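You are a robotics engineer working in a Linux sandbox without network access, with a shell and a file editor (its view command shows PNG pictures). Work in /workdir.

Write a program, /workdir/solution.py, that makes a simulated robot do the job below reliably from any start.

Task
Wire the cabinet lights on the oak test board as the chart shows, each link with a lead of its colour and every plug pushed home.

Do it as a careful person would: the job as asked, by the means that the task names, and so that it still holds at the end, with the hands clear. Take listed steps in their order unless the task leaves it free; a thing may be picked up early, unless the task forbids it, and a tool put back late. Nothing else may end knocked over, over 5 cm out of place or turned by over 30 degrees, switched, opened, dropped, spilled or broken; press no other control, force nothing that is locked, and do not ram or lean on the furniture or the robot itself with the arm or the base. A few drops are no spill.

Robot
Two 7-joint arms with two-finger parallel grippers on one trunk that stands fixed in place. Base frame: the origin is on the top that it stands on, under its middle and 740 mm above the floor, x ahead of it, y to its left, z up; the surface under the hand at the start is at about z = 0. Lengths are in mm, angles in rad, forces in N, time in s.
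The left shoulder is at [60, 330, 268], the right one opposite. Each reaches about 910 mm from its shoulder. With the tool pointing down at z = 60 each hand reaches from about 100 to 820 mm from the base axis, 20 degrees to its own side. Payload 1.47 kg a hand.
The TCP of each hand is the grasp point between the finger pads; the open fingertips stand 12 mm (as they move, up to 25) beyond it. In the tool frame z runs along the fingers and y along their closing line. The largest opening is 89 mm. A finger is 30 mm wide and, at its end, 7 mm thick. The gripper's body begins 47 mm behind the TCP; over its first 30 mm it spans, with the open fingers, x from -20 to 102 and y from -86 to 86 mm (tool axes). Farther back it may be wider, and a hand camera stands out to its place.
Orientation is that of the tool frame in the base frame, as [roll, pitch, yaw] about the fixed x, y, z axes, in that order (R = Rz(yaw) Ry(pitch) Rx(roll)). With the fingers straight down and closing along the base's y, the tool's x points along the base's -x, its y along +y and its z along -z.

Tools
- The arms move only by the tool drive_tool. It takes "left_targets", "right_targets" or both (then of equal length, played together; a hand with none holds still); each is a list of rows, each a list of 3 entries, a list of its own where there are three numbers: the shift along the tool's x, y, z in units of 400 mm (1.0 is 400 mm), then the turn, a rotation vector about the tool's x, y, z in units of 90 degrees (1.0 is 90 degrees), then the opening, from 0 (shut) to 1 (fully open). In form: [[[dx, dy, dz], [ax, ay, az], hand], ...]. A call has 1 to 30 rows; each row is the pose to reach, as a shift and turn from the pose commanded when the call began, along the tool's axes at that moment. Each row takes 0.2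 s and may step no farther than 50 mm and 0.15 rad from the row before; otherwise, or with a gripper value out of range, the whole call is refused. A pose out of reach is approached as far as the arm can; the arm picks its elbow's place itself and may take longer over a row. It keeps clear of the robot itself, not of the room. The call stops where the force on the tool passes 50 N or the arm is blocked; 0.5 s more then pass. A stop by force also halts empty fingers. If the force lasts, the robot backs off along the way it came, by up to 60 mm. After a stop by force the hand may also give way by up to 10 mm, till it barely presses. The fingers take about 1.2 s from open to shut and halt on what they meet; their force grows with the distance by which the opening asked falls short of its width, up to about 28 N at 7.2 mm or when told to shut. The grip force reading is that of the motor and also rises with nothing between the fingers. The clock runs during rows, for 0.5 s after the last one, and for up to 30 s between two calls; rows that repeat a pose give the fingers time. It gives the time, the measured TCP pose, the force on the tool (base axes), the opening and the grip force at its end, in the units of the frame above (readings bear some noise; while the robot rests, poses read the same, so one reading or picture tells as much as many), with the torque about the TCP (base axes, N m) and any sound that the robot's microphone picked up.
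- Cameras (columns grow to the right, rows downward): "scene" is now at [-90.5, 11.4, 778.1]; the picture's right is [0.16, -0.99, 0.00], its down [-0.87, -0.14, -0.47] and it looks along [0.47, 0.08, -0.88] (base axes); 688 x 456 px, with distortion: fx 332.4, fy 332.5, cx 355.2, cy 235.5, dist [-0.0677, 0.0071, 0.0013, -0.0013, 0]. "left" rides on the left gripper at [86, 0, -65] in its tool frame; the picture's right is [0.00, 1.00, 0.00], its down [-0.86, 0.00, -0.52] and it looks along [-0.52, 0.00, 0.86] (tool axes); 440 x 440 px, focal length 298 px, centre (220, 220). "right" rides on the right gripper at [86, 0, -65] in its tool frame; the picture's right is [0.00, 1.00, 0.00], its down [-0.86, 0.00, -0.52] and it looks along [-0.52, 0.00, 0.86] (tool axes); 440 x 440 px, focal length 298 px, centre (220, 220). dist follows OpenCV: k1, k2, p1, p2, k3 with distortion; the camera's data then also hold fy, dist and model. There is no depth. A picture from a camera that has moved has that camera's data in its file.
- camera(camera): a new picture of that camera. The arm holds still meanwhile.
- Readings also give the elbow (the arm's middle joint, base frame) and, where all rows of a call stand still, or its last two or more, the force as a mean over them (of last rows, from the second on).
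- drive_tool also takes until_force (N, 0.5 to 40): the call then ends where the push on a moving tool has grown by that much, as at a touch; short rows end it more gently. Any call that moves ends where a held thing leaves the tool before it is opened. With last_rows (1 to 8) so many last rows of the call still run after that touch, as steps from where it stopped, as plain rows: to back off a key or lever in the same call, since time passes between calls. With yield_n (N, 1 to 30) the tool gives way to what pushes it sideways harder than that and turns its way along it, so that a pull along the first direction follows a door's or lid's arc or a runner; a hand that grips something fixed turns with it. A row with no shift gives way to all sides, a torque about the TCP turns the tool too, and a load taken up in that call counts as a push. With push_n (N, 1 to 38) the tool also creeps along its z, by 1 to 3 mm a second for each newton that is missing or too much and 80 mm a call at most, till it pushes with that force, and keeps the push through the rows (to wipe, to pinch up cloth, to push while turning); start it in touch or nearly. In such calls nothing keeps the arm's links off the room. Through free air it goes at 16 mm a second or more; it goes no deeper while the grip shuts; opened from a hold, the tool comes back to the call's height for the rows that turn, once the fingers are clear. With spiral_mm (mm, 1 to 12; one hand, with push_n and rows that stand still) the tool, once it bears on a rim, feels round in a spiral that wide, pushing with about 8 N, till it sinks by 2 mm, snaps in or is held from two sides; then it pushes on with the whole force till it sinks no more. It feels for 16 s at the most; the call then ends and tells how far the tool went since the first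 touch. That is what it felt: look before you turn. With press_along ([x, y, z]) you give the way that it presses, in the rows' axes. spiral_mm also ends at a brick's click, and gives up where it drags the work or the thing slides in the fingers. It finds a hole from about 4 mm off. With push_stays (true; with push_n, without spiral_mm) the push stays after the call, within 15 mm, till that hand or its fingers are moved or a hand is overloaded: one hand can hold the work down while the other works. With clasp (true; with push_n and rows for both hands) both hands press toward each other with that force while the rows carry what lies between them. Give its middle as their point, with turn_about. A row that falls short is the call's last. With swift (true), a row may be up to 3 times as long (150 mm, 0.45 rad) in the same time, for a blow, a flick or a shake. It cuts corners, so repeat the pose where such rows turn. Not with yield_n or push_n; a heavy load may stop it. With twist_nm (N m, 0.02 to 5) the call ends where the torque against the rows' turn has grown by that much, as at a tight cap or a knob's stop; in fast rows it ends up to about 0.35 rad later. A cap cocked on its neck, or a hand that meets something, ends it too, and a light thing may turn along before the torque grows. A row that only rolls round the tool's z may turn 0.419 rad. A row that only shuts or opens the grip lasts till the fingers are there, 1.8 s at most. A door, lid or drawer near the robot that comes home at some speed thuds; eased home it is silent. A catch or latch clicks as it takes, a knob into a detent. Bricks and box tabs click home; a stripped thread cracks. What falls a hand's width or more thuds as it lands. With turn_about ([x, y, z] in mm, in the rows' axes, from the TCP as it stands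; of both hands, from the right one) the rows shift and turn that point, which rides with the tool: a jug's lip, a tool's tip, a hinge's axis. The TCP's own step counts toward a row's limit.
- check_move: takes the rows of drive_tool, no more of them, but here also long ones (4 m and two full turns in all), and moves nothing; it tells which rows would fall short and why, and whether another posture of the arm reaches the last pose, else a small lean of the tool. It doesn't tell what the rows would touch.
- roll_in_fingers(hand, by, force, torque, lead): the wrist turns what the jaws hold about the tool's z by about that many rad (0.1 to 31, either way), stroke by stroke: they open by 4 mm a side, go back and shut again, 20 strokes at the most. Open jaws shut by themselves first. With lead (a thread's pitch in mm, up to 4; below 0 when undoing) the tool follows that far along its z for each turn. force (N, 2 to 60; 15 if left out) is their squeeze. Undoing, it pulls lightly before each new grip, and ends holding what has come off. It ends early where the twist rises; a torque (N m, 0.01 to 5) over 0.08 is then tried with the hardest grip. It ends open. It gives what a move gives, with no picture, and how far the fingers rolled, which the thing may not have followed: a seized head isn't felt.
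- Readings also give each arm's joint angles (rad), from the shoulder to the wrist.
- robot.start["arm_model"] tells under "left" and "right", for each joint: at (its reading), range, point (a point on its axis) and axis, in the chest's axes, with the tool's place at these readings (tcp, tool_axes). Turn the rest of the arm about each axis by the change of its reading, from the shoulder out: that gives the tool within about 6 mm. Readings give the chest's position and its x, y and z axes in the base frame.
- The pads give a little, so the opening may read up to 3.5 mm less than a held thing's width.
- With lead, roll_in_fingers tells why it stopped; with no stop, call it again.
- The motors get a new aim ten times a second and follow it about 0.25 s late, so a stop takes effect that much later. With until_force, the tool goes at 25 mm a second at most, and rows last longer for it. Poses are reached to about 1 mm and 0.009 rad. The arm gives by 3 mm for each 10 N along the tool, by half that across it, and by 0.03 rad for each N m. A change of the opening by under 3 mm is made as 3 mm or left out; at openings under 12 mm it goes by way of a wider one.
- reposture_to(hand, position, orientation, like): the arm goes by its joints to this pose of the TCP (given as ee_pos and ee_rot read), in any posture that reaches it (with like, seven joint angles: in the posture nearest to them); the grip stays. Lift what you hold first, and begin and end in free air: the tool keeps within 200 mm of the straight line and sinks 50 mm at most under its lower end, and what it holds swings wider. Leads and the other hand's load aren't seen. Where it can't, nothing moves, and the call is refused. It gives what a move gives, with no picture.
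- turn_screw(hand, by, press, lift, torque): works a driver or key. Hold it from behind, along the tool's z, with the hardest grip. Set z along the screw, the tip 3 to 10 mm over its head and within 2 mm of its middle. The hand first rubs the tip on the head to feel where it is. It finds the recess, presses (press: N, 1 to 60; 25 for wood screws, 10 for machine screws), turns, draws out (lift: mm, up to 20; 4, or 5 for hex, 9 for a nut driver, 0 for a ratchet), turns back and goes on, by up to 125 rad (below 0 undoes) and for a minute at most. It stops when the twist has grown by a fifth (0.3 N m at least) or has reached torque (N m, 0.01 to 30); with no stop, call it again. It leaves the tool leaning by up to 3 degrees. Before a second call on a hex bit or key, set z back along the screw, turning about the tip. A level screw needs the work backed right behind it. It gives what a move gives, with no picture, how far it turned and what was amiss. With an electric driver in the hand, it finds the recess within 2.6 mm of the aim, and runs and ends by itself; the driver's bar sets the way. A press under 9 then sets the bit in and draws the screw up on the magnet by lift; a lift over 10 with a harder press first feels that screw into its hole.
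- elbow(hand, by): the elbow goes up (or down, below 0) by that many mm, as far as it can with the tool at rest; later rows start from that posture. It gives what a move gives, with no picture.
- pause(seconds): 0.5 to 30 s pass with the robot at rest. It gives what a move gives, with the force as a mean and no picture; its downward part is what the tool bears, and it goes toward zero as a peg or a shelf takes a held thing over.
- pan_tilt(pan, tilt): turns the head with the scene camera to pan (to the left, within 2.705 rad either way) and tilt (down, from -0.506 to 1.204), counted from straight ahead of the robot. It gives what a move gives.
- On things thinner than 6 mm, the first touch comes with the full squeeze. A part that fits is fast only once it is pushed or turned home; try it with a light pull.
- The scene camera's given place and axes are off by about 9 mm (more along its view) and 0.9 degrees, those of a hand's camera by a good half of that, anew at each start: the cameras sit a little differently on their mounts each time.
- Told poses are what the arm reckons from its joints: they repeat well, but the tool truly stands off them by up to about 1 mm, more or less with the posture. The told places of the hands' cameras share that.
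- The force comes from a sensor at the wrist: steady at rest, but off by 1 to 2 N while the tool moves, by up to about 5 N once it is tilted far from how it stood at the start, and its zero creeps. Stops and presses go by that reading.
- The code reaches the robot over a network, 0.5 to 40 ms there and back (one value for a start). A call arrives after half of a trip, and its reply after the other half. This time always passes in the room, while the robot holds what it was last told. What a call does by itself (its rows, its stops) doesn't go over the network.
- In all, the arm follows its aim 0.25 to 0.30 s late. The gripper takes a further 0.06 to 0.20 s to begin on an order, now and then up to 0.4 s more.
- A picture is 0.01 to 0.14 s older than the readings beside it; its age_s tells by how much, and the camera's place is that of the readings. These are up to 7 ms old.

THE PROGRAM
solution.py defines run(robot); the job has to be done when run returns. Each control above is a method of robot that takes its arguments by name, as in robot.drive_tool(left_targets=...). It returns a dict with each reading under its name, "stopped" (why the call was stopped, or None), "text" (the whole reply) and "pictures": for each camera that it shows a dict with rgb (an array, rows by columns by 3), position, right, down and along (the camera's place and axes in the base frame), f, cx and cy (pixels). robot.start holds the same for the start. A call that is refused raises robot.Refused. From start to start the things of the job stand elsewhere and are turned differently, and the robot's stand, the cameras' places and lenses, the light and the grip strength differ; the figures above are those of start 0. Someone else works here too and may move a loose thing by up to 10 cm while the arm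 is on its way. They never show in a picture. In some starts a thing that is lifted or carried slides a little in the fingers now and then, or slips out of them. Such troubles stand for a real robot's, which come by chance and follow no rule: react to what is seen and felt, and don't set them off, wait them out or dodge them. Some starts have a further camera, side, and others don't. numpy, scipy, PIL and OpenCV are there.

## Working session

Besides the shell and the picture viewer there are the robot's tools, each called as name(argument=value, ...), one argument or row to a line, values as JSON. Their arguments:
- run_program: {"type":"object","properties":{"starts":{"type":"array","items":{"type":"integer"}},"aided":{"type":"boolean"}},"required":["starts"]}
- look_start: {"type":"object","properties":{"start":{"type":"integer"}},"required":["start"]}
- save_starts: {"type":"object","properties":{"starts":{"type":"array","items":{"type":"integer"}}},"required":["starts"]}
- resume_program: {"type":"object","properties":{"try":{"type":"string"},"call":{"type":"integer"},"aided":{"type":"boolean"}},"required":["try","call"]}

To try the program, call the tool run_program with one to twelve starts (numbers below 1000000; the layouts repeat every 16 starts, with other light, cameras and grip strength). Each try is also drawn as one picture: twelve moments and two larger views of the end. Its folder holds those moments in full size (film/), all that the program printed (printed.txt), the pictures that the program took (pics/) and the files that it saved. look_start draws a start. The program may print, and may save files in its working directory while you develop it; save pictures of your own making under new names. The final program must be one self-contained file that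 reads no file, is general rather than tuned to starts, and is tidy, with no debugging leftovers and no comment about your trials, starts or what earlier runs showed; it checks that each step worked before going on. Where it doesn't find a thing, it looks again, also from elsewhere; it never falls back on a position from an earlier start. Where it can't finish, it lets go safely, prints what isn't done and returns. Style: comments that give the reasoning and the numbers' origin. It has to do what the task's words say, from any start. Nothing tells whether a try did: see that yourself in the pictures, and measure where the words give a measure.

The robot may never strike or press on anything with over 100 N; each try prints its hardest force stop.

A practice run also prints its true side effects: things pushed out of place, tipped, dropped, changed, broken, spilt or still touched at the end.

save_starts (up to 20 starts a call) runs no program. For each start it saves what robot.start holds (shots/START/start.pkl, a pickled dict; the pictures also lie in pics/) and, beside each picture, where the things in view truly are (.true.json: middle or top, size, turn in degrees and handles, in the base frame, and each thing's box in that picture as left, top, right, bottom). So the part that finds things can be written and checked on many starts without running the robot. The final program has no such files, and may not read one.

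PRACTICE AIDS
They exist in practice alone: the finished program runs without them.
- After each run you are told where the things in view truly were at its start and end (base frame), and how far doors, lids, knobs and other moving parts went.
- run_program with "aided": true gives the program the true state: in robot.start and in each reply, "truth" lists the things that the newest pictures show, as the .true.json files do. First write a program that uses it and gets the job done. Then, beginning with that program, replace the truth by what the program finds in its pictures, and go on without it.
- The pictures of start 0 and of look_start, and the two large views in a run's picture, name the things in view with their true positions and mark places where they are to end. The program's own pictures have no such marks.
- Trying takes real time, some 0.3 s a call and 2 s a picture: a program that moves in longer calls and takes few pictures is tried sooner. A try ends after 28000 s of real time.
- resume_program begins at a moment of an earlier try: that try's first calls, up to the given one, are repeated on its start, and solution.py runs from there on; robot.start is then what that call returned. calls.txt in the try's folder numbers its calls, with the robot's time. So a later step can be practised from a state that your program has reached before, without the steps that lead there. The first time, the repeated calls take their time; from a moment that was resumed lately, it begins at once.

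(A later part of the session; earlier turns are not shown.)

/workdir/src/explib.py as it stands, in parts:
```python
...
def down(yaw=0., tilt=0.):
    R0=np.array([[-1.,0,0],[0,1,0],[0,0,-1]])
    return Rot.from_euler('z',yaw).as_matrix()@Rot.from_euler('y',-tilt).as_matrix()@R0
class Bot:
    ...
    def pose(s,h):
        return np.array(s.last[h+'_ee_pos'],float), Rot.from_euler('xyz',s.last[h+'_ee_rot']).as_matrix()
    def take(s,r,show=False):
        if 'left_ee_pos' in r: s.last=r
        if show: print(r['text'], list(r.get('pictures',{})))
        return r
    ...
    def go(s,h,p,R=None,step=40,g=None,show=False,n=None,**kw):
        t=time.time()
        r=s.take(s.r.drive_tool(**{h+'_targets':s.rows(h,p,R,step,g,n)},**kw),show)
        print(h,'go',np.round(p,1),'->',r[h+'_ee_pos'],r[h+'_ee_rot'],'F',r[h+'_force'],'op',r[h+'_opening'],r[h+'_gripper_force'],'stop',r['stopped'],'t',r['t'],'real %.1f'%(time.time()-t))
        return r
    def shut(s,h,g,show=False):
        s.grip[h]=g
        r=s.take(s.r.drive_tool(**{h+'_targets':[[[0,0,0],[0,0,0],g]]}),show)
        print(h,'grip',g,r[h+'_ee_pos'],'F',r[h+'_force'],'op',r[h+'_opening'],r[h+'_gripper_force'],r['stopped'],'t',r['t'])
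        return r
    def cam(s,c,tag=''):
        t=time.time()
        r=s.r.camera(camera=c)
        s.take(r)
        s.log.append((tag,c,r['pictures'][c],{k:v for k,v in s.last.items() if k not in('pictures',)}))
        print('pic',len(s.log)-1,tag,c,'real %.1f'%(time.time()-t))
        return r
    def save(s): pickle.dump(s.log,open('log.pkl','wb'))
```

View /workdir/tmp/a.png

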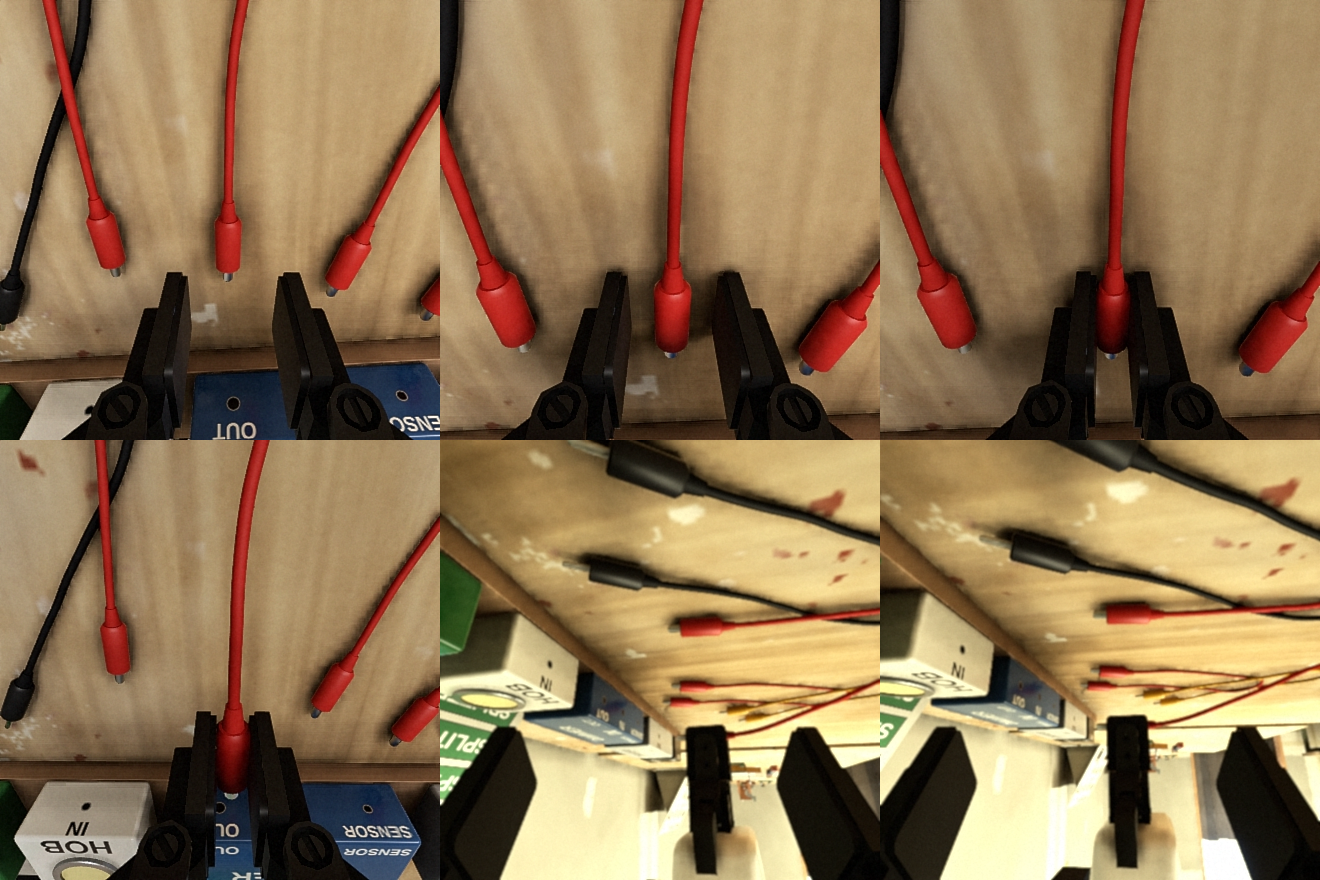

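View /workdir/tmp/b.png

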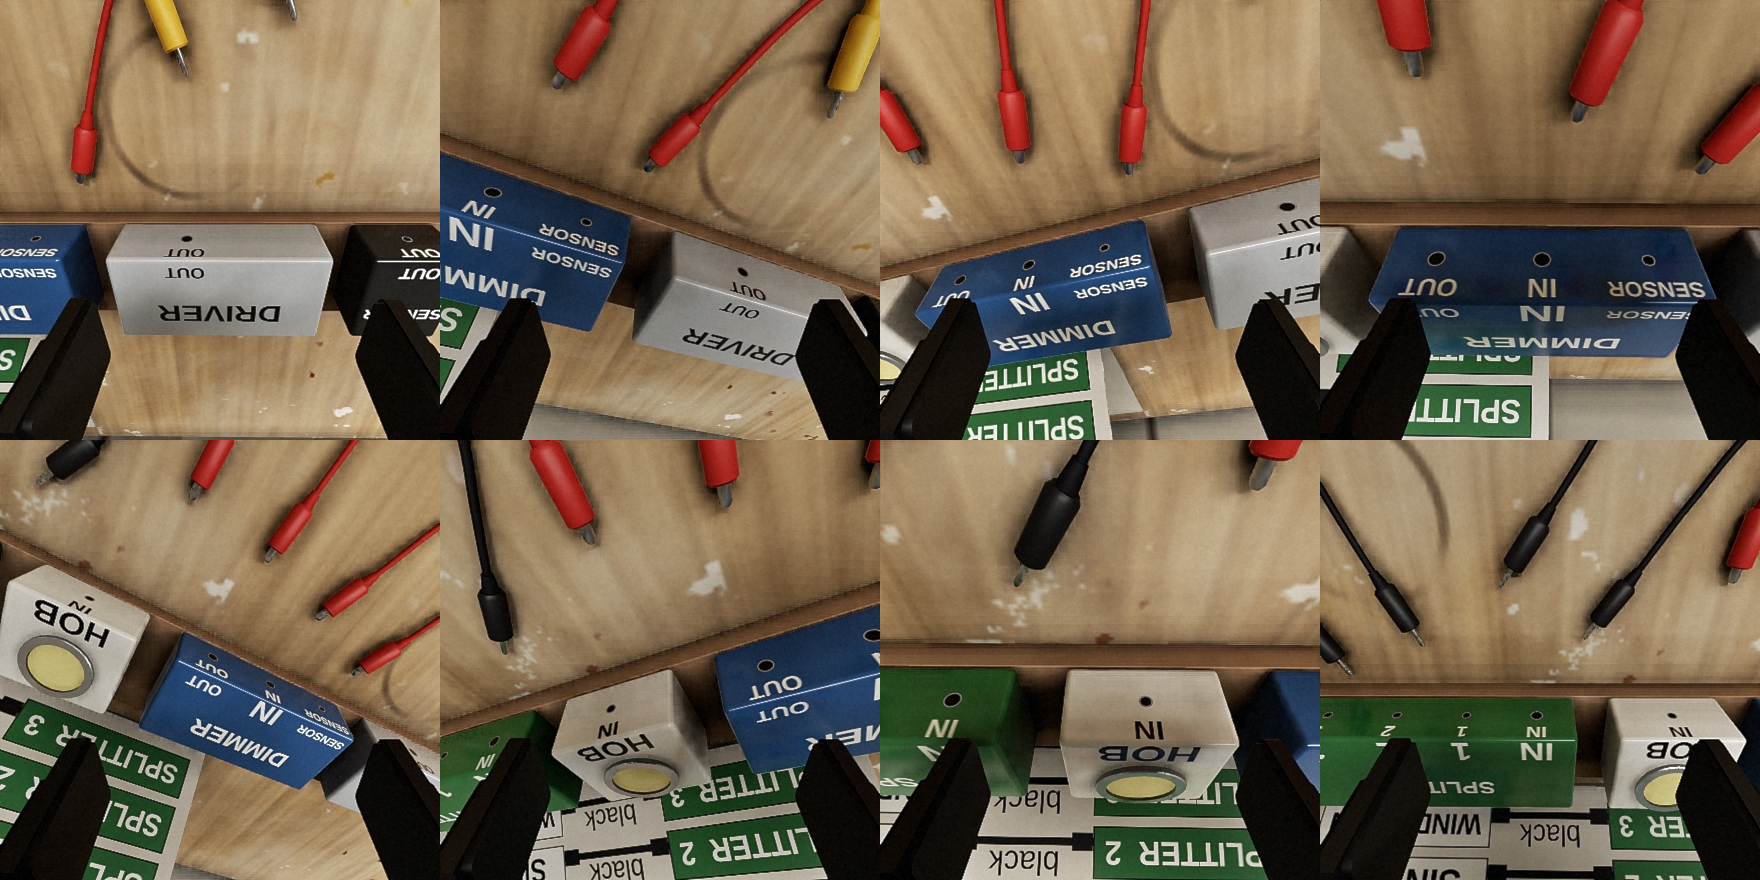

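```bash
cd /workdir; cat > tmp/cal1.py <<'EOF'
import pickle, cv2, numpy as np, itertools, time
from scipy.spatial.transform import Rotation as Rot
from scipy.optimize import least_squares
L=pickle.load(open('runs/003_start0/log.pkl','rb'))
def camRt(p): 
    R=np.stack([p['right'],p['down'],p['along']],1); U,_,V=np.linalg.svd(R); return U@V,np.array(p['position'],float)
def corr(p,x):
    R,c=camRt(p); return R@Rot.from_rotvec(x[3:6]).as_matrix(), c+R@x[:3]
def rays(p,x,uv):
    R,c=corr(p,x); f=p['f']*(1+(x[6] if len(x)>6 else 0)); d=np.c_[(uv[:,0]-p['cx']+0.5)/f,(uv[:,1]-p['cy']+0.5)/f,np.ones(len(uv))]@R.T
    return c,d/np.linalg.norm(d,axis=1)[:,None]
if __name__=='__main__':
  for h,idx in(('left',range(10)),('right',range(10,20))):
    P=[L[i][2] for i in idx]
    for i in list(idx)[:3]:
        st=L[i][3]; R=Rot.from_euler('xyz',st[h+'_ee_rot']).as_matrix(); Rc,c=camRt(L[i][2])
        print(R.T@(c-st[h+'_ee_pos']), (R.T@Rc).round(4).tolist())
    sift=cv2.SIFT_create(contrastThreshold=0.015)
    F=[sift.detectAndCompute(cv2.cvtColor(p['rgb'],cv2.COLOR_RGB2GRAY),None) for p in P]
    M=[]
    for a,b in itertools.combinations(range(len(P)),2):
        m=cv2.BFMatcher().knnMatch(F[a][1],F[b][1],k=2)
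        g=[x for x,y in m if x.distance<0.75*y.distance]
        if not g: continue
        ua=np.array([F[a][0][x.queryIdx].pt for x in g]); ub=np.array([F[b][0][x.trainIdx].pt for x in g])
        M.append((a,b,ua,ub))
    def res(x,pts=False):
        out=[];X=[]
        for a,b,ua,ub in M:
            ca,da=rays(P[a],x,ua); cb,db=rays(P[b],x,ub)
            n=np.cross(da,db); nn=np.linalg.norm(n,axis=1)
            ta=np.einsum('ij,ij->i',np.cross(cb-ca,db),n)/nn**2
            out.append(n@(cb-ca)/nn); X.append(np.c_[ca+da*ta[:,None],ta])
        return np.vstack(X) if pts else np.concatenate(out)
    x=np.zeros(6); r=res(x); X=res(x,True); keep=(abs(r)<8)&(X[:,3]>50)&(X[:,3]<400)
    for s in (2,0.5,0.3):
        x=least_squares(lambda x:res(x)[keep],x,loss='cauchy',f_scale=s).x
    r=res(x)[keep]; X=res(x,True)[keep]
    print(h,x[:3].round(2),np.degrees(x[3:]).round(2),keep.sum(),np.median(abs(r)))
    g=X[abs(r)<0.5]
    hist,e=np.histogram(g[:,2],bins=np.arange(-5,70,1)); print([(int(a),int(b)) for a,b in zip(e,hist) if b>3])
    np.save(f'tmp/he_{h}.npy',x)
EOF
python3 tmp/cal1.py
```

```text
[ 86.96271059   0.66584025 -65.25169441] [[0.0003, -0.8556, -0.5176], [1.0, -0.0004, 0.0012], [-0.0012, -0.5176, 0.8556]]
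[ 86.63115568   0.85814494 -65.12999657] [[0.0001, -0.8561, -0.5168], [1.0, 0.0007, -0.0009], [0.0012, -0.5168, 0.8561]]
[ 86.90210673   0.47317803 -65.29578814] [[0.0012, -0.8556, -0.5176], [1.0, 0.001, 0.0006], [-0.0, -0.5176, 0.8556]]
left [-4.07 -6.18 10.99] [-0.36 -0.6  -0.46] 1195 0.4684535290016454
[(-5, 46), (-4, 60), (-3, 52), (-2, 27), (-1, 9), (1, 4), (10, 4), (25, 8), (26, 5), (27, 4), (30, 11), (32, 7), (33, 11), (34, 8), (35, 8), (36, 12), (37, 5), (38, 7), (39, 7), (43, 10), (44, 9), (45, 7), (46, 8), (47, 7), (48, 7), (49, 9), (50, 7), (51, 19), (52, 85), (53, 23), (61, 23), (62, 4), (63, 4), (64, 6), (68, 4)]
[ 87.09010443   1.45030376 -63.54140642] [[-0.0002, -0.8558, -0.5174], [1.0, 0.0002, -0.0007], [0.0007, -0.5174, 0.8558]]
[ 87.2071238    1.23949664 -64.22516023] [[0.0002, -0.8566, -0.5161], [1.0, -0.0002, 0.0006], [-0.0006, -0.5161, 0.8566]]
[ 86.1227521    1.63967943 -63.92271131] [[0.0005, -0.8559, -0.5172], [1.0, 0.0005, 0.0001], [0.0002, -0.5172, 0.8559]]
right [0.81 0.74 4.86] [ 0.04  0.14 -0.1 ] 1515 0.3238241730466048
[(-5, 7), (-4, 11), (-3, 32), (-2, 73), (-1, 163), (0, 22), (1, 18), (2, 7), (3, 4), (5, 5), (6, 7), (7, 5), (8, 5), (10, 4), (16, 5), (27, 10), (28, 5), (31, 8), (32, 8), (33, 5), (34, 23), (35, 19), (36, 15), (37, 6), (38, 5), (39, 9), (40, 7), (42, 5), (43, 6), (45, 7), (46, 5), (49, 7), (50, 4), (51, 4), (52, 11), (53, 33), (54, 39), (55, 27), (56, 9), (57, 8), (58, 7), (60, 7), (61, 38), (62, 18), (63, 4), (64, 20), (65, 12), (67, 13), (68, 12)]
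```

```bash
cd /workdir; cat > tmp/v.py <<'EOF'
import pickle, cv2, numpy as np
L=pickle.load(open('runs/003_start0/log.pkl','rb'))
ims=[l[2]['rgb'][:,:,::-1] for l in L]
def z(im,x,y,r=30,k=7): return cv2.resize(np.ascontiguousarray(im[y-r:y+r,x-r:x+r]),None,fx=k,fy=k,interpolation=cv2.INTER_CUBIC)
a=np.hstack([z(ims[3],116,258),z(ims[3],328,260),z(ims[6],265,261),z(ims[0],405,239)])
b=np.hstack([z(ims[22],233,335),z(ims[22],233,280),z(ims[23],233,335),z(ims[21],233,335)])
cv2.imwrite('tmp/a.png',np.vstack([a,b]))
cv2.imwrite('tmp/b.png',np.vstack([np.hstack(ims[10:14]),np.hstack(ims[14:18])]))
EOF
python3 tmp/v.py
```

```text
(no output)
```

View /workdir/tmp/a.png

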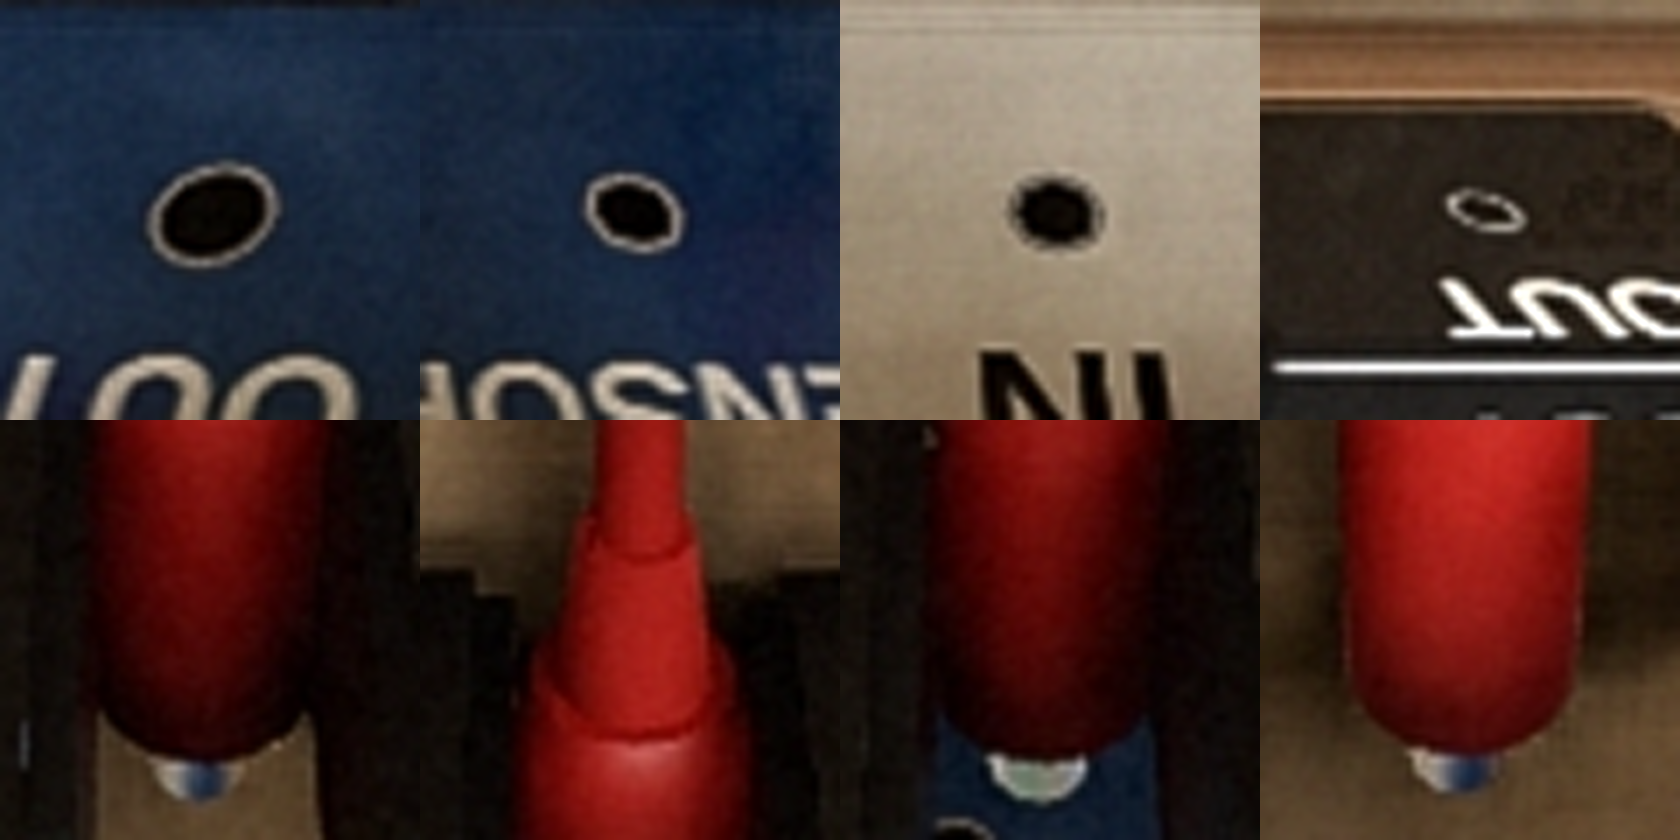

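View /workdir/tmp/b.png

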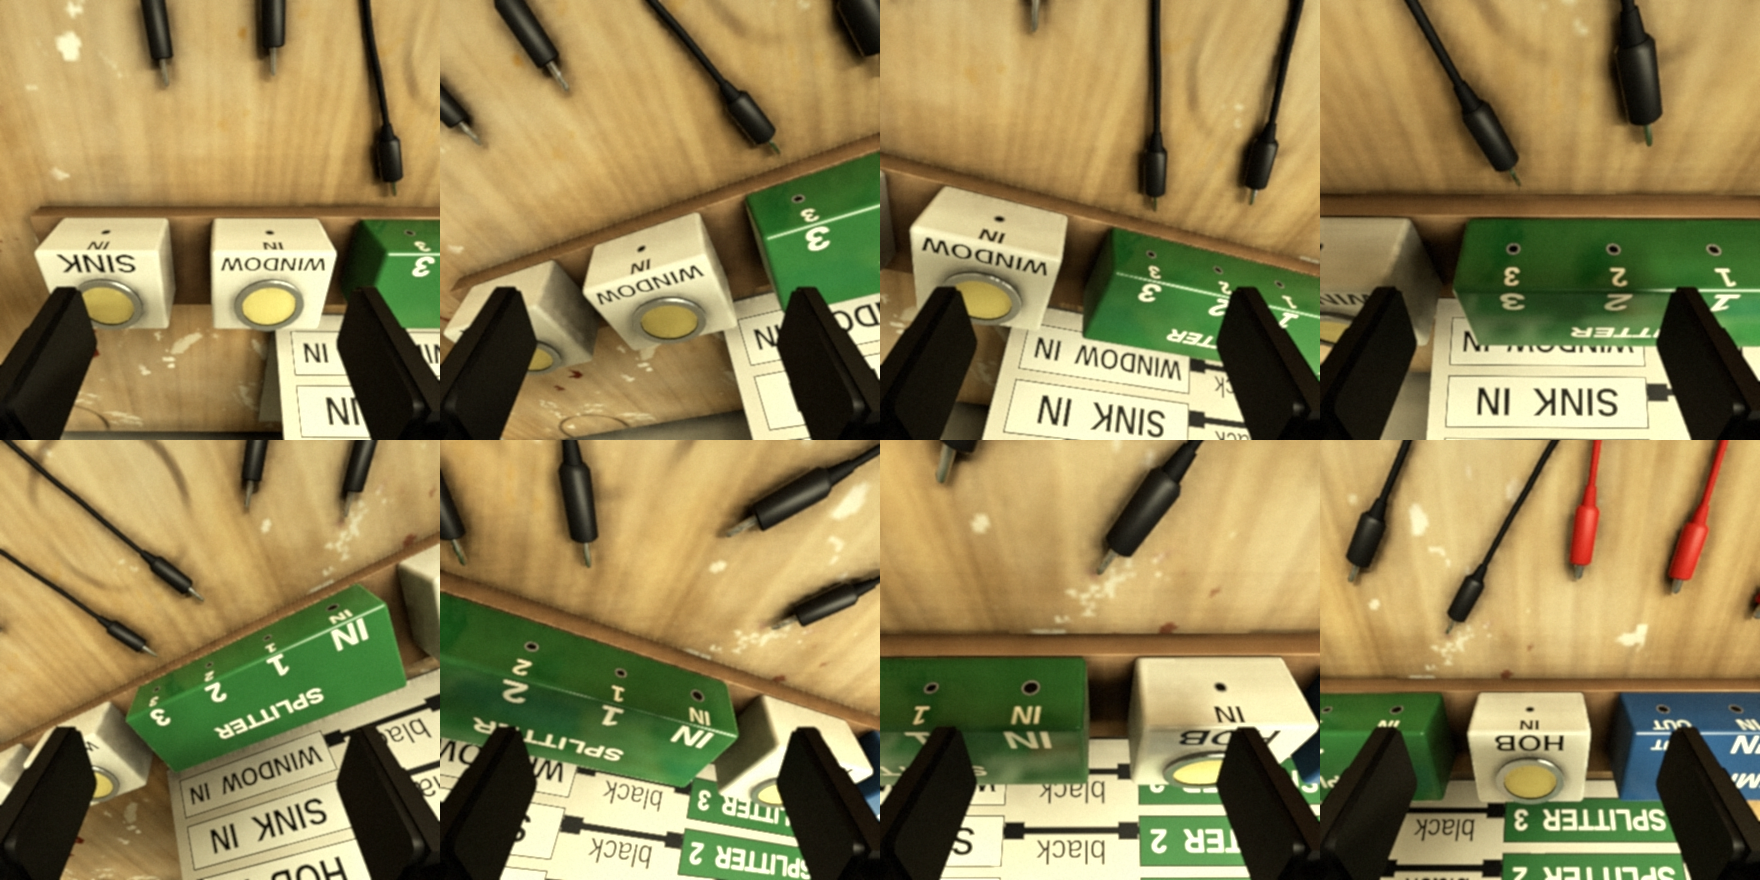

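```bash
cd /workdir; cat > tmp/cal2.py <<'EOF'
import sys; sys.path.insert(0,'tmp')
from cal1 import *
seeds={0:{2:(35,238),1:(187,239),0:(406,239)},1:{3:(52,192),2:(146,222),1:(302,271)},2:{4:(81,279),3:(149,265),2:(224,247),1:(407,207)},3:{4:(116,259),3:(222,259),2:(328,260)},
4:{5:(90,158)},5:{5:(171,268),4:(326,225),3:(432,195)},6:{6:(72,260),5:(265,261)},7:{8:(7,275),7:(146,275),6:(216,275),5:(352,276)},
10:{11:(105,232),10:(270,232),9:(409,232)},11:{10:(201,249),9:(358,199)},12:{10:(119,219),9:(271,254),8:(338,270),7:(399,284)},13:{9:(194,249),8:(293,249),7:(393,249)},
14:{8:(209,225),7:(267,198),6:(332,167)},15:{8:(91,206),7:(181,233),6:(257,255)},16:{7:(51,248),6:(151,247),5:(340,247)},17:{7:(8,269),6:(77,269),5:(210,269),4:(346,269),3:(416,269)}}
del seeds[7][8]
obs=[]
for i,d in seeds.items():
    g=L[i][2]['rgb'].astype(float).max(2)
    for k,(u,v) in d.items():
        gs=cv2.GaussianBlur(g,(0,0),1)
        w=gs[v-3:v+4,u-3:u+4]; j=np.unravel_index(w.argmin(),w.shape); u+=j[1]-3; v+=j[0]-3
        r=7; w=cv2.resize(g[v-r:v+r+1,max(0,u-r):u+r+1],None,fx=5,fy=5,interpolation=cv2.INTER_CUBIC)
        if w.shape!=(75,75): continue
        lo=w[37,37]; m=(w<lo+0.4*(np.percentile(w,70)-lo)).astype(np.uint8); n,lab=cv2.connectedComponents(m); m=lab==lab[37,37]
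        if m[0].any() or m[:,0].any() or m[-1].any() or m[:,-1].any(): 
            print('raw',i,k); obs.append((i,k,u,v)); continue
        yy,xx=np.nonzero(m); obs.append((i,k,u+(xx.mean()-37)/5,v+(yy.mean()-37)/5))
def proj(p,x,X):
    R,c=corr(p,x); q=(X-c)@R; f=p['f']; return np.array([q[0]/q[2]*f+p['cx']-0.5,q[1]/q[2]*f+p['cy']-0.5])
def res(z):
    out=[]
    for i,k,u,v in obs:
        out+=list(proj(L[i][2],z[:6] if i<10 else z[6:12],z[12+3*k:15+3*k])-(u,v))
    out+=list(z[:3]/20)+list(z[6:9]/20)+list(z[3:6]/0.03)+list(z[9:12]/0.03)
    out+=[(z[14]-z[17])*5,(z[14+33]-z[17+27])*1]
    return np.array(out)
z=np.r_[np.zeros(12),np.array([[540,y,30] for y in np.linspace(400,-330,12)]).ravel()]
z=least_squares(res,z).x; z=least_squares(res,z,loss='soft_l1',f_scale=0.5).x
print(z[:3].round(2),np.degrees(z[3:6]).round(2),z[6:9].round(2),np.degrees(z[9:12]).round(2)); print(z[12:].reshape(-1,3).round(1))
r=res(z)[:2*len(obs)].reshape(-1,2)
for o,e in zip(obs,r): print(o[:2],e.round(1),end='; ')
EOF
python3 tmp/cal2.py
```

```text
raw 0 0
raw 1 3
raw 2 1
raw 3 4
raw 3 3
raw 5 4
raw 5 3
raw 6 6
raw 6 5
[-6.57 -2.43  8.27] [ 0.41  0.32 -0.39] [0.88 1.85 3.97] [ 0.14  0.11 -0.12]
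[[ 491.8  441.5   34.6]
 [ 489.2  306.1   34.6]
 [ 489.5  211.9   35.1]
 [ 488.9  165.7   35.1]
 [ 489.9  121.    35.6]
 [ 489.4   36.3   36.1]
 [ 489.5  -47.6   36.3]
 [ 489.2  -91.6   36.5]
 [ 489.4 -135.5   36.5]
 [ 489.7 -179.6   36.3]
 [ 489.9 -266.7   36.1]
 [ 489.4 -368.8   36.1]]
(0, 2) [-2.  -0.2]; (0, 1) [ 0.  -0.6]; (0, 0) [-0. -0.]; (1, 3) [0.5 0.3]; (1, 2) [0.7 1. ]; (1, 1) [-0.3  0.4]; (2, 4) [0.6 0.6]; (2, 3) [-0.7 -1. ]; (2, 2) [ 0.4 -0.1]; (2, 1) [ 0.1 -0. ]; (3, 4) [-0.2  0.2]; (3, 3) [-0.1  1.9]; (3, 2) [-0.5 -0.2]; (4, 5) [0.2 0. ]; (5, 5) [-0.2  0.5]; (5, 4) [-0.9 -0.7]; (5, 3) [0.3 0.1]; (6, 6) [-0.7 -0.7]; (6, 5) [ 5.7 -0.3]; (7, 7) [ 0.2 -0.2]; (7, 6) [ 0.7 -0.1]; (7, 5) [-0.1 -0. ]; (10, 11) [ 0. -0.]; (10, 10) [0.4 0.6]; (10, 9) [0.5 0.8]; (11, 10) [ 0.2 -0.2]; (11, 9) [ 0.2 -0.1]; (12, 10) [-0.6 -0.5]; (12, 9) [-0.6 -0.2]; (12, 8) [ 0.  -0.1]; (12, 7) [ 0.1 -0.1]; (13, 9) [-0.1 -0.3]; (13, 8) [ 0.1 -0.1]; (13, 7) [-0.  -0.1]; (14, 8) [-0.1  0.6]; (14, 7) [0.1 0.2]; (14, 6) [0.1 0.3]; (15, 8) [ 0. -0.]; (15, 7) [-0.  -0.1]; (15, 6) [-0.2  0. ]; (16, 7) [-0.1  0.4]; (16, 6) [0.3 0.3]; (16, 5) [-0.6  0.3]; (17, 6) [-0. -0.]; (17, 5) [ 0.1 -0.3]; (17, 4) [ 0.6 -0.1]; (17, 3) [-1.6 -1.7]; 
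```

```bash
cd /workdir; cat >> src/explib.py <<'EOF'
    def fine(s,h,p,R,n=3,tol=0.25):
        for i in range(n):
            p0,R0=s.pose(h)
            if np.linalg.norm(p0-p)<tol and Rot.from_matrix(R0.T@R).magnitude()<0.004: break
            s.go(h,p,R)
    def rel(s,h,d,n=1,show=False,**kw):
        p0,R0=s.pose(h); d=R0.T@np.array(d,float)
        r=s.take(s.r.drive_tool(**{h+'_targets':[[list(d*k/n/400),[0,0,0],s.grip[h]] for k in range(1,n+1)]},**kw),show)
        extra=[l for l in r['text'].split('\n') if not l.startswith(('left','right','chest','head','t:'))]
        print(h,'rel',r[h+'_ee_pos'],r[h+'_ee_rot'],'F',r[h+'_force'],r[h+'_ft_torque'],'op',r[h+'_opening'],'t',r['t'],[e[:150] for e in extra],[k for k in r if not k.startswith(('left','right','chest','head'))][4:])
        return r
EOF
cat > src/e3.py <<'EOF'
def run(robot):
    b=Bot(robot); h='left'
    b.go('right',[400,-400,200],down(),g=1)
    b.go(h,[396,125.5,70],down(-0.105),g=0.3)
    for i in range(2):
        r=b.take(robot.pause(seconds=0.5)); print(r['left_ee_pos'],r['left_ee_rot'])
    b.go(h,[396,125.5,26],down(-0.105),step=15); b.fine(h,np.array([396,125.5,26]),down(-0.105))
    b.shut(h,0); b.cam(h,'shut')
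    z=b.pose(h)[0][2]-6.5+36
    b.go(h,[396,125,z],down(0),step=15)
    for dy,dz in ((3,0),(2,0),(-2,0),(0,2),(0,-2),(0,0)):
        print('--- offset',dy,dz)
        p=np.array([454,121+dy,z+dz]); b.go(h,p,down()); b.fine(h,p,down()); b.cam(h,'front')
        b.rel(h,[14,0,0],n=14,until_force=4)
        b.cam(h,'touch')
        if (dy,dz)!=(0,0): b.rel(h,[-12,0,0],n=3)
    for i in range(10):
        r=b.rel(h,[1,0,0])
        if r['left_force'][0]<-25: break
    b.cam(h,'in')
    for i in range(20):
        r=b.rel(h,[-0.7,0,0])
    b.cam(h,'out')
    b.save()
EOF
cat src/explib.py src/e3.py > solution.py
```

```text
(no output)
```

run_program(
  starts=[0],
)

```text
start 0: the program ran to its end; ended at 78 s after 90 calls; force stops 0; side effects: cl lead2 red a is still touched; picture: runs/004_start0/film.png
truly, at the start (base frame, mm): yellow lead middle [256.0, 277.0, 4.0]; yellow plug middle [353.0, 353.0, 7.0], turned -65.0 degrees; yellow plug middle [377.0, 299.0, 7.0], turned -70.0 degrees; red lead middle [321.0, 256.0, 3.0]; red plug middle [443.0, 240.0, 7.0], turned -109.0 degrees; red plug middle [418.0, 185.0, 7.0], turned -109.0 degrees; red lead middle [279.0, 109.0, 3.0]; red plug middle [401.0, 125.0, 7.0], turned -96.0 degrees; red plug middle [392.0, 65.0, 7.0], turned -94.0 degrees; black lead middle [314.0, 37.0, 4.0]; black plug middle [430.0, -5.0, 7.0], turned -123.0 degrees; black plug middle [396.0, -55.0, 7.0], turned -126.0 degrees; black lead middle [333.0, -206.0, 3.0]; black plug middle [432.0, -133.0, 7.0], turned -68.0 degrees; black plug middle [455.0, -189.0, 7.0], turned -68.0 degrees; black lead middle [262.0, -313.0, 3.0]
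truly, at the end (base frame, mm): yellow lead middle [256.0, 277.0, 4.0]; yellow plug middle [353.0, 353.0, 7.0], turned -65.0 degrees; yellow plug middle [377.0, 299.0, 7.0], turned -70.0 degrees; red lead middle [321.0, 256.0, 3.0]; red plug middle [443.0, 240.0, 7.0], turned -109.0 degrees; red plug middle [418.0, 185.0, 7.0], turned -109.0 degrees; red lead middle [320.0, 122.0, 12.0]; red plug middle [462.0, 121.0, 37.0], turned -90.0 degrees; red plug middle [393.0, 62.0, 7.0], turned -90.0 degrees; black lead middle [314.0, 38.0, 4.0]; black plug middle [429.0, -6.0, 7.0], turned -123.0 degrees; black plug middle [395.0, -56.0, 6.0], turned -126.0 degrees; black lead middle [333.0, -206.0, 3.0]; black plug middle [432.0, -133.0, 7.0], turned -68.0 degrees; black plug middle [455.0, -189.0, 7.0], turned -68.0 degrees; black lead middle [262.0, -313.0, 3.0]
11.1, -1.3, 4.6] [-0.03, 0.07, -0.03] op 12.8 t 61.4 [] []
left rel [467.3, 119.3, 55.7] [3.14, -0.007, 3.142] F [-13.2, -1.1, 5.8] [-0.04, 0.07, -0.04] op 12.8 t 62.2 [] []
pic 13 in left real 0.7
left rel [467.3, 119.4, 55.7] [3.142, -0.005, 3.14] F [-11.2, -2.5, 4.2] [-0.05, 0.1, -0.07] op 12.8 t 63.0 [] []
left rel [467.3, 119.4, 55.6] [3.142, -0.004, 3.14] F [-8.8, -2.7, 2.9] [-0.05, 0.11, -0.08] op 12.8 t 63.8 [] []
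left rel [467.3, 119.4, 55.6] [3.142, -0.004, 3.14] F [-9.0, -2.9, 3.1] [-0.02, 0.08, -0.08] op 12.8 t 64.6 [] []
left rel [467.2, 119.4, 55.6] [3.141, -0.002, 3.14] F [-7.0, -2.6, 1.9] [-0.06, 0.05, -0.08] op 12.8 t 65.3 [] []
left rel [467.2, 119.4, 55.6] [3.141, 0.0, 3.141] F [-4.5, -3.0, 0.6] [-0.04, 0.05, -0.08] op 12.8 t 66.1 [] []
left rel [467.2, 119.4, 55.6] [3.141, 0.0, 3.141] F [-4.6, -2.9, 0.8] [-0.05, 0.04, -0.08] op 12.8 t 66.9 [] []
left rel [467.1, 119.4, 55.5] [-3.14, 0.002, -3.141] F [-2.3, -3.0, -0.3] [-0.06, 0.02, -0.09] op 12.8 t 67.7 [] []
left rel [467.0, 119.4, 55.5] [-3.14, 0.003, -3.141] F [0.0, -3.0, -1.4] [-0.07, 0.01, -0.09] op 12.8 t 68.5 [] []
left rel [467.0, 119.4, 55.5] [-3.14, 0.003, -3.141] F [0.0, -3.3, -1.3] [-0.03, 0.01, -0.09] op 12.8 t 69.2 [] []
left rel [466.2, 119.6, 55.5] [-3.14, 0.003, -3.14] F [0.8, -3.1, -1.7] [-0.05, -0.01, -0.09] op 12.8 t 70.0 [] []
left rel [465.7, 119.6, 55.5] [-3.14, 0.005, -3.14] F [1.4, -3.1, -1.8] [-0.06, 0.01, -0.09] op 12.8 t 70.8 [] []
left rel [465.4, 119.6, 55.5] [-3.14, 0.005, -3.14] F [1.7, -3.1, -1.9] [-0.06, -0.01, -0.09] op 12.8 t 71.6 [] []
left rel [462.5, 119.8, 55.6] [-3.14, 0.003, 3.142] F [-0.9, -3.3, -0.6] [-0.07, 0.03, -0.1] op 12.8 t 72.4 [] []
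left rel [462.2, 119.7, 55.6] [-3.14, 0.003, 3.142] F [-0.5, -2.8, -0.5] [-0.07, 0.03, -0.08] op 12.8 t 73.2 [] []
left rel [462.0, 119.7, 55.5] [-3.14, 0.003, -3.14] F [-0.7, -2.7, -0.5] [-0.06, 0.0, -0.08] op 12.8 t 73.9 [] []
left rel [461.8, 121.0, 55.6] [3.14, 0.004, -3.136] F [0.1, -0.1, -0.2] [0.01, 0.02, -0.01] op 12.8 t 74.8 [] []
left rel [460.6, 120.5, 55.2] [3.14, 0.004, -3.138] F [-0.1, 0.0, -0.3] [0.01, 0.0, -0.01] op 12.8 t 75.6 [] []
left rel [460.6, 120.5, 55.2] [3.14, 0.004, -3.138] F [-0.1, 0.0, -0.2] [0.01, -0.01, 0.0] op 12.8 t 76.4 [] []
left rel [459.5, 120.3, 55.5] [3.14, 0.004, -3.138] F [0.0, -0.2, -0.5] [0.03, 0.0, -0.01] op 12.8 t 77.2 [] []
left rel [458.4, 121.1, 56.4] [-3.141, 0.004, -3.138] F [-0.1, -0.1, -0.4] [0.03, -0.01, 0.0] op 12.8 t 78.0 [] []
pic 14 out left real 0.8
```

```bash
cd /workdir; cut -c1-210 runs/004_start0/printed.txt | sed 's/op 12.8 28.2 stop None//; s/real.*//' | grep -v ^pic
```

```text
right go [ 400 -400  200] -> [399.6, -400.2, 200.3] [3.138, 0.0, 3.141] F [-0.1, 0.0, 0.0] op 88.8 0.1 stop None t 2.2 
left go [396.  125.5  70. ] -> [396.0, 126.0, 70.5] [3.135, -0.004, 3.04] F [0.2, -0.3, -0.1] op 26.9 0.1 stop None t 4.2 
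[396.0, 125.6, 70.4] [3.138, -0.002, 3.04]
[396.0, 125.6, 70.5] [3.138, -0.002, 3.04]
left go [396.  125.5  26. ] -> [395.8, 125.9, 25.2] [-3.138, -0.002, 3.03] F [-0.4, -0.3, -0.2] op 26.9 0.0 stop None t 7.4 
left go [396.  125.5  26. ] -> [396.8, 124.3, 26.7] [-3.14, 0.007, 3.038] F [0.2, -0.2, -0.1] op 26.9 0.0 stop None t 8.2 
left go [396.  125.5  26. ] -> [395.2, 126.2, 26.1] [3.136, -0.003, 3.038] F [-0.1, -0.3, -0.1] op 26.9 0.1 stop None t 9.0 
left go [396.  125.5  26. ] -> [396.4, 125.9, 26.0] [-3.137, -0.002, 3.039] F [0.0, 0.3, -0.1] op 26.9 0.1 stop None t 9.8 
left grip 0 [396.4, 125.9, 26.0] F [-0.1, -0.1, 0.1] op 12.8 28.0 None t 11.2
left go [396.  125.   55.5] -> [395.6, 125.2, 54.4] [3.14, 0.0, 3.135] F [0.1, -0.1, -0.2] op 12.8 27.7 stop None t 12.2 
--- offset 3 0
left go [454.  124.   55.5] -> [453.9, 124.0, 56.0] [3.14, 0.0, -3.14] F [-0.1, -0.2, -0.3] op 12.8 28.3 stop None t 13.2 
left go [454.  124.   55.5] -> [454.0, 123.9, 56.1] [3.14, 0.0, -3.14] F [0.0, -0.2, -0.1] op 12.8 28.1 stop None t 13.9 
left go [454.  124.   55.5] -> [454.6, 124.0, 54.9] [-3.135, 0.002, -3.138] F [0.1, 0.1, -0.1] op 12.8 27.8 stop None t 14.7 
left go [454.  124.   55.5] -> [454.0, 124.0, 56.1] [3.14, 0.0, -3.14] F [0.0, 0.0, -0.2] op 12.8 27.8 stop None t 15.5 
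left rel [462.1, 123.7, 54.6] [3.138, -0.005, 3.142] F [-0.3, 0.2, -0.4] [-0.02, -0.04, -0.01] op 12.8 t 18.6 ["stopped in row 13 (left hand): the force on the tool changed by as much as was asked; the commande
left rel [450.1, 123.7, 55.6] [3.14, -0.003, 3.142] F [0.1, 0.3, -0.4] [-0.03, 0.02, 0.0] op 12.8 t 19.8 [] []
--- offset 2 0
left go [454.  123.   55.5] -> [453.6, 123.0, 55.4] [3.138, 0.004, -3.141] F [0.0, 0.1, -0.1] op 12.8 27.9 stop None t 20.5 
left go [454.  123.   55.5] -> [454.4, 123.1, 55.4] [-3.136, -0.003, -3.141] F [0.0, 0.0, -0.2] op 12.8 27.9 stop None t 21.3 
left go [454.  123.   55.5] -> [454.5, 123.0, 55.5] [3.14, -0.004, -3.141] F [-0.1, 0.1, -0.1] op 12.8 27.7 stop None t 22.1 
left go [454.  123.   55.5] -> [453.4, 123.2, 55.1] [3.138, 0.005, 3.141] F [-0.1, 0.0, -0.1] op 12.8 27.9 stop None t 22.9 
left rel [461.9, 123.3, 55.2] [3.138, 0.004, 3.141] F [-0.8, 0.1, -0.1] [0.02, -0.01, 0.01] op 12.8 t 25.8 ["stopped in row 12 (left hand): the force on the tool changed by as much as was asked; the commanded p
left rel [449.7, 123.4, 55.5] [3.138, 0.005, 3.141] F [-0.1, 0.1, -0.2] [0.0, -0.02, 0.0] op 12.8 t 27.0 [] []
--- offset -2 0
left go [454.  119.   55.5] -> [453.9, 118.6, 55.0] [-3.136, -0.004, -3.142] F [-0.3, -0.5, -0.1] op 12.8 27.8 stop None t 27.8 
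left go [454.  119.   55.5] -> [454.3, 119.0, 56.6] [3.136, 0.005, 3.142] F [-0.3, 0.0, -0.3] op 12.8 28.1 stop None t 28.6 
left go [454.  119.   55.5] -> [454.2, 118.8, 55.1] [-3.135, -0.003, 3.142] F [0.0, 0.0, -0.2] op 12.8 28.4 stop None t 29.4 
left go [454.  119.   55.5] -> [454.1, 120.1, 55.2] [3.138, 0.005, 3.141] F [0.1, 0.1, -0.2] op 12.8 28.0 stop None t 30.1 
left rel [462.8, 119.4, 55.1] [3.138, 0.005, 3.141] F [-0.7, 0.0, 0.6] [0.03, -0.02, 0.0] op 12.8 t 33.0 ["stopped in row 12 (left hand): the force on the tool changed by as much as was asked; the commanded pos
left rel [450.6, 119.4, 55.3] [3.138, 0.005, 3.141] F [-0.1, 0.0, -0.3] [0.02, -0.01, 0.0] op 12.8 t 34.2 [] []
--- offset 0 2
left go [454.  121.   57.5] -> [453.9, 121.0, 57.9] [3.14, -0.005, -3.141] F [0.0, 0.0, 0.0] op 12.8 27.6 stop None t 35.0 
left go [454.  121.   57.5] -> [453.6, 121.0, 57.6] [3.14, -0.005, -3.141] F [0.0, -0.1, -0.2] op 12.8 27.6 stop None t 35.8 
left go [454.  121.   57.5] -> [454.3, 121.0, 57.5] [-3.136, 0.009, 3.141] F [-0.1, 0.1, -0.2] op 12.8 27.6 stop None t 36.6 
left go [454.  121.   57.5] -> [454.5, 121.1, 57.1] [3.138, -0.001, 3.141] F [0.0, 0.1, -0.3] op 12.8 27.5 stop None t 37.3 
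left rel [461.9, 120.3, 56.3] [-3.141, -0.006, 3.138] F [-0.7, -0.7, -0.4] [0.09, -0.07, 0.0] op 12.8 t 40.1 ["stopped in row 11 (left hand): the force on the tool changed by as much as was asked; the commanded
left rel [449.7, 121.4, 56.7] [3.14, -0.005, 3.14] F [0.1, 0.0, -0.3] [0.0, 0.01, -0.01] op 12.8 t 41.3 [] []
--- offset 0 -2
left go [454.  121.   53.5] -> [454.3, 120.9, 53.6] [3.138, 0.003, 3.14] F [-0.1, 0.0, -0.1] op 12.8 27.8 stop None t 42.1 
left go [454.  121.   53.5] -> [454.1, 120.7, 53.7] [3.138, 0.003, 3.14] F [-0.2, -0.2, -0.1] op 12.8 27.6 stop None t 42.9 
left go [454.  121.   53.5] -> [454.1, 120.7, 53.7] [-3.135, -0.004, 3.14] F [0.0, -0.1, -0.2] op 12.8 28.1 stop None t 43.6 
left go [454.  121.   53.5] -> [454.2, 121.6, 53.7] [3.138, 0.003, 3.14] F [0.0, -0.2, -0.2] op 12.8 28.3 stop None t 44.4 
left rel [462.2, 120.5, 52.7] [3.138, 0.003, 3.14] F [-0.6, -0.2, -0.3] [0.03, -0.01, -0.01] op 12.8 t 47.3 ["stopped in row 12 (left hand): the force on the tool changed by as much as was asked; the commanded 
left rel [450.6, 121.5, 53.6] [3.138, 0.003, 3.14] F [0.0, -0.2, -0.3] [0.05, -0.01, 0.0] op 12.8 t 48.5 [] []
--- offset 0 0
left go [454.  121.   55.5] -> [452.4, 120.4, 55.5] [-3.134, -0.003, -3.135] F [-0.2, -0.1, -0.4] op 12.8 27.7 stop None t 49.3 
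left go [454.  121.   55.5] -> [454.6, 120.8, 55.3] [3.138, 0.004, 3.14] F [-0.2, 0.0, -0.3] op 12.8 27.9 stop None t 50.1 
left go [454.  121.   55.5] -> [454.2, 121.8, 55.2] [3.14, -0.005, 3.139] F [-0.1, 0.0, -0.1] op 12.8 28.4 stop None t 50.9 
left go [454.  121.   55.5] -> [454.7, 120.8, 56.2] [3.138, 0.004, 3.14] F [0.0, 0.1, -0.2] op 12.8 28.3 stop None t 51.6 
left rel [462.1, 119.7, 55.5] [3.14, 0.003, 3.136] F [-0.5, -2.2, -0.3] [-0.04, 0.01, -0.07] op 12.8 t 54.4 ["stopped in row 11 (left hand): the force on the tool changed by as much as was asked; the commanded 
left rel [462.1, 119.7, 55.6] [-3.14, 0.002, -3.142] F [-1.7, -3.0, 0.1] [-0.03, 0.01, -0.08] op 12.8 t 55.2 [] []
left rel [462.2, 119.7, 55.6] [-3.142, 0.0, -3.142] F [-3.4, -2.7, 0.9] [-0.07, 0.06, -0.08] op 12.8 t 56.0 [] []
left rel [463.2, 119.8, 55.8] [-3.142, 0.0, 3.14] F [-4.3, -3.0, 1.3] [-0.05, 0.05, -0.08] op 12.8 t 56.8 [] []
left rel [463.9, 119.5, 55.7] [-3.14, -0.002, 3.14] F [-5.0, -3.0, 1.5] [-0.06, 0.06, -0.08] op 12.8 t 57.5 [] []
left rel [464.7, 119.6, 55.6] [-3.141, -0.004, 3.14] F [-7.3, -3.0, 2.0] [-0.05, 0.06, -0.08] op 12.8 t 58.3 [] []
left rel [464.7, 119.6, 55.7] [-3.141, -0.004, 3.14] F [-8.8, -2.8, 3.2] [-0.03, 0.09, -0.07] op 12.8 t 59.1 [] []
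left rel [466.3, 119.5, 55.7] [-3.141, -0.004, -3.141] F [-9.1, -1.6, 3.4] [-0.04, 0.04, -0.05] op 12.8 t 59.9 [] []
left rel [466.3, 119.6, 55.7] [-3.141, -0.004, 3.14] F [-9.2, -2.6, 3.1] [-0.06, 0.05, -0.07] op 12.8 t 60.7 [] []
left rel [466.8, 119.5, 55.7] [3.14, -0.005, -3.142] F [-11.1, -1.3, 4.6] [-0.03, 0.07, -0.03] op 12.8 t 61.4 [] []
left rel [467.3, 119.3, 55.7] [3.14, -0.007, 3.142] F [-13.2, -1.1, 5.8] [-0.04, 0.07, -0.04] op 12.8 t 62.2 [] []
left rel [467.3, 119.4, 55.7] [3.142, -0.005, 3.14] F [-11.2, -2.5, 4.2] [-0.05, 0.1, -0.07] op 12.8 t 63.0 [] []
left rel [467.3, 119.4, 55.6] [3.142, -0.004, 3.14] F [-8.8, -2.7, 2.9] [-0.05, 0.11, -0.08] op 12.8 t 63.8 [] []
left rel [467.3, 119.4, 55.6] [3.142, -0.004, 3.14] F [-9.0, -2.9, 3.1] [-0.02, 0.08, -0.08] op 12.8 t 64.6 [] []
left rel [467.2, 119.4, 55.6] [3.141, -0.002, 3.14] F [-7.0, -2.6, 1.9] [-0.06, 0.05, -0.08] op 12.8 t 65.3 [] []
left rel [467.2, 119.4, 55.6] [3.141, 0.0, 3.141] F [-4.5, -3.0, 0.6] [-0.04, 0.05, -0.08] op 12.8 t 66.1 [] []
left rel [467.2, 119.4, 55.6] [3.141, 0.0, 3.141] F [-4.6, -2.9, 0.8] [-0.05, 0.04, -0.08] op 12.8 t 66.9 [] []
left rel [467.1, 119.4, 55.5] [-3.14, 0.002, -3.141] F [-2.3, -3.0, -0.3] [-0.06, 0.02, -0.09] op 12.8 t 67.7 [] []
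left rel [467.0, 119.4, 55.5] [-3.14, 0.003, -3.141] F [0.0, -3.0, -1.4] [-0.07, 0.01, -0.09] op 12.8 t 68.5 [] []
left rel [467.0, 119.4, 55.5] [-3.14, 0.003, -3.141] F [0.0, -3.3, -1.3] [-0.03, 0.01, -0.09] op 12.8 t 69.2 [] []
left rel [466.2, 119.6, 55.5] [-3.14, 0.003, -3.14] F [0.8, -3.1, -1.7] [-0.05, -0.01, -0.09] op 12.8 t 70.0 [] []
left rel [465.7, 119.6, 55.5] [-3.14, 0.005, -3.14] F [1.4, -3.1, -1.8] [-0.06, 0.01, -0.09] op 12.8 t 70.8 [] []
left rel [465.4, 119.6, 55.5] [-3.14, 0.005, -3.14] F [1.7, -3.1, -1.9] [-0.06, -0.01, -0.09] op 12.8 t 71.6 [] []
left rel [462.5, 119.8, 55.6] [-3.14, 0.003, 3.142] F [-0.9, -3.3, -0.6] [-0.07, 0.03, -0.1] op 12.8 t 72.4 [] []
left rel [462.2, 119.7, 55.6] [-3.14, 0.003, 3.142] F [-0.5, -2.8, -0.5] [-0.07, 0.03, -0.08] op 12.8 t 73.2 [] []
left rel [462.0, 119.7, 55.5] [-3.14, 0.003, -3.14] F [-0.7, -2.7, -0.5] [-0.06, 0.0, -0.08] op 12.8 t 73.9 [] []
left rel [461.8, 121.0, 55.6] [3.14, 0.004, -3.136] F [0.1, -0.1, -0.2] [0.01, 0.02, -0.01] op 12.8 t 74.8 [] []
left rel [460.6, 120.5, 55.2] [3.14, 0.004, -3.138] F [-0.1, 0.0, -0.3] [0.01, 0.0, -0.01] op 12.8 t 75.6 [] []
left rel [460.6, 120.5, 55.2] [3.14, 0.004, -3.138] F [-0.1, 0.0, -0.2] [0.01, -0.01, 0.0] op 12.8 t 76.4 [] []
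left rel [459.5, 120.3, 55.5] [3.14, 0.004, -3.138] F [0.0, -0.2, -0.5] [0.03, 0.0, -0.01] op 12.8 t 77.2 [] []
left rel [458.4, 121.1, 56.4] [-3.141, 0.004, -3.138] F [-0.1, -0.1, -0.4] [0.03, -0.01, 0.0] op 12.8 t 78.0 [] []
```

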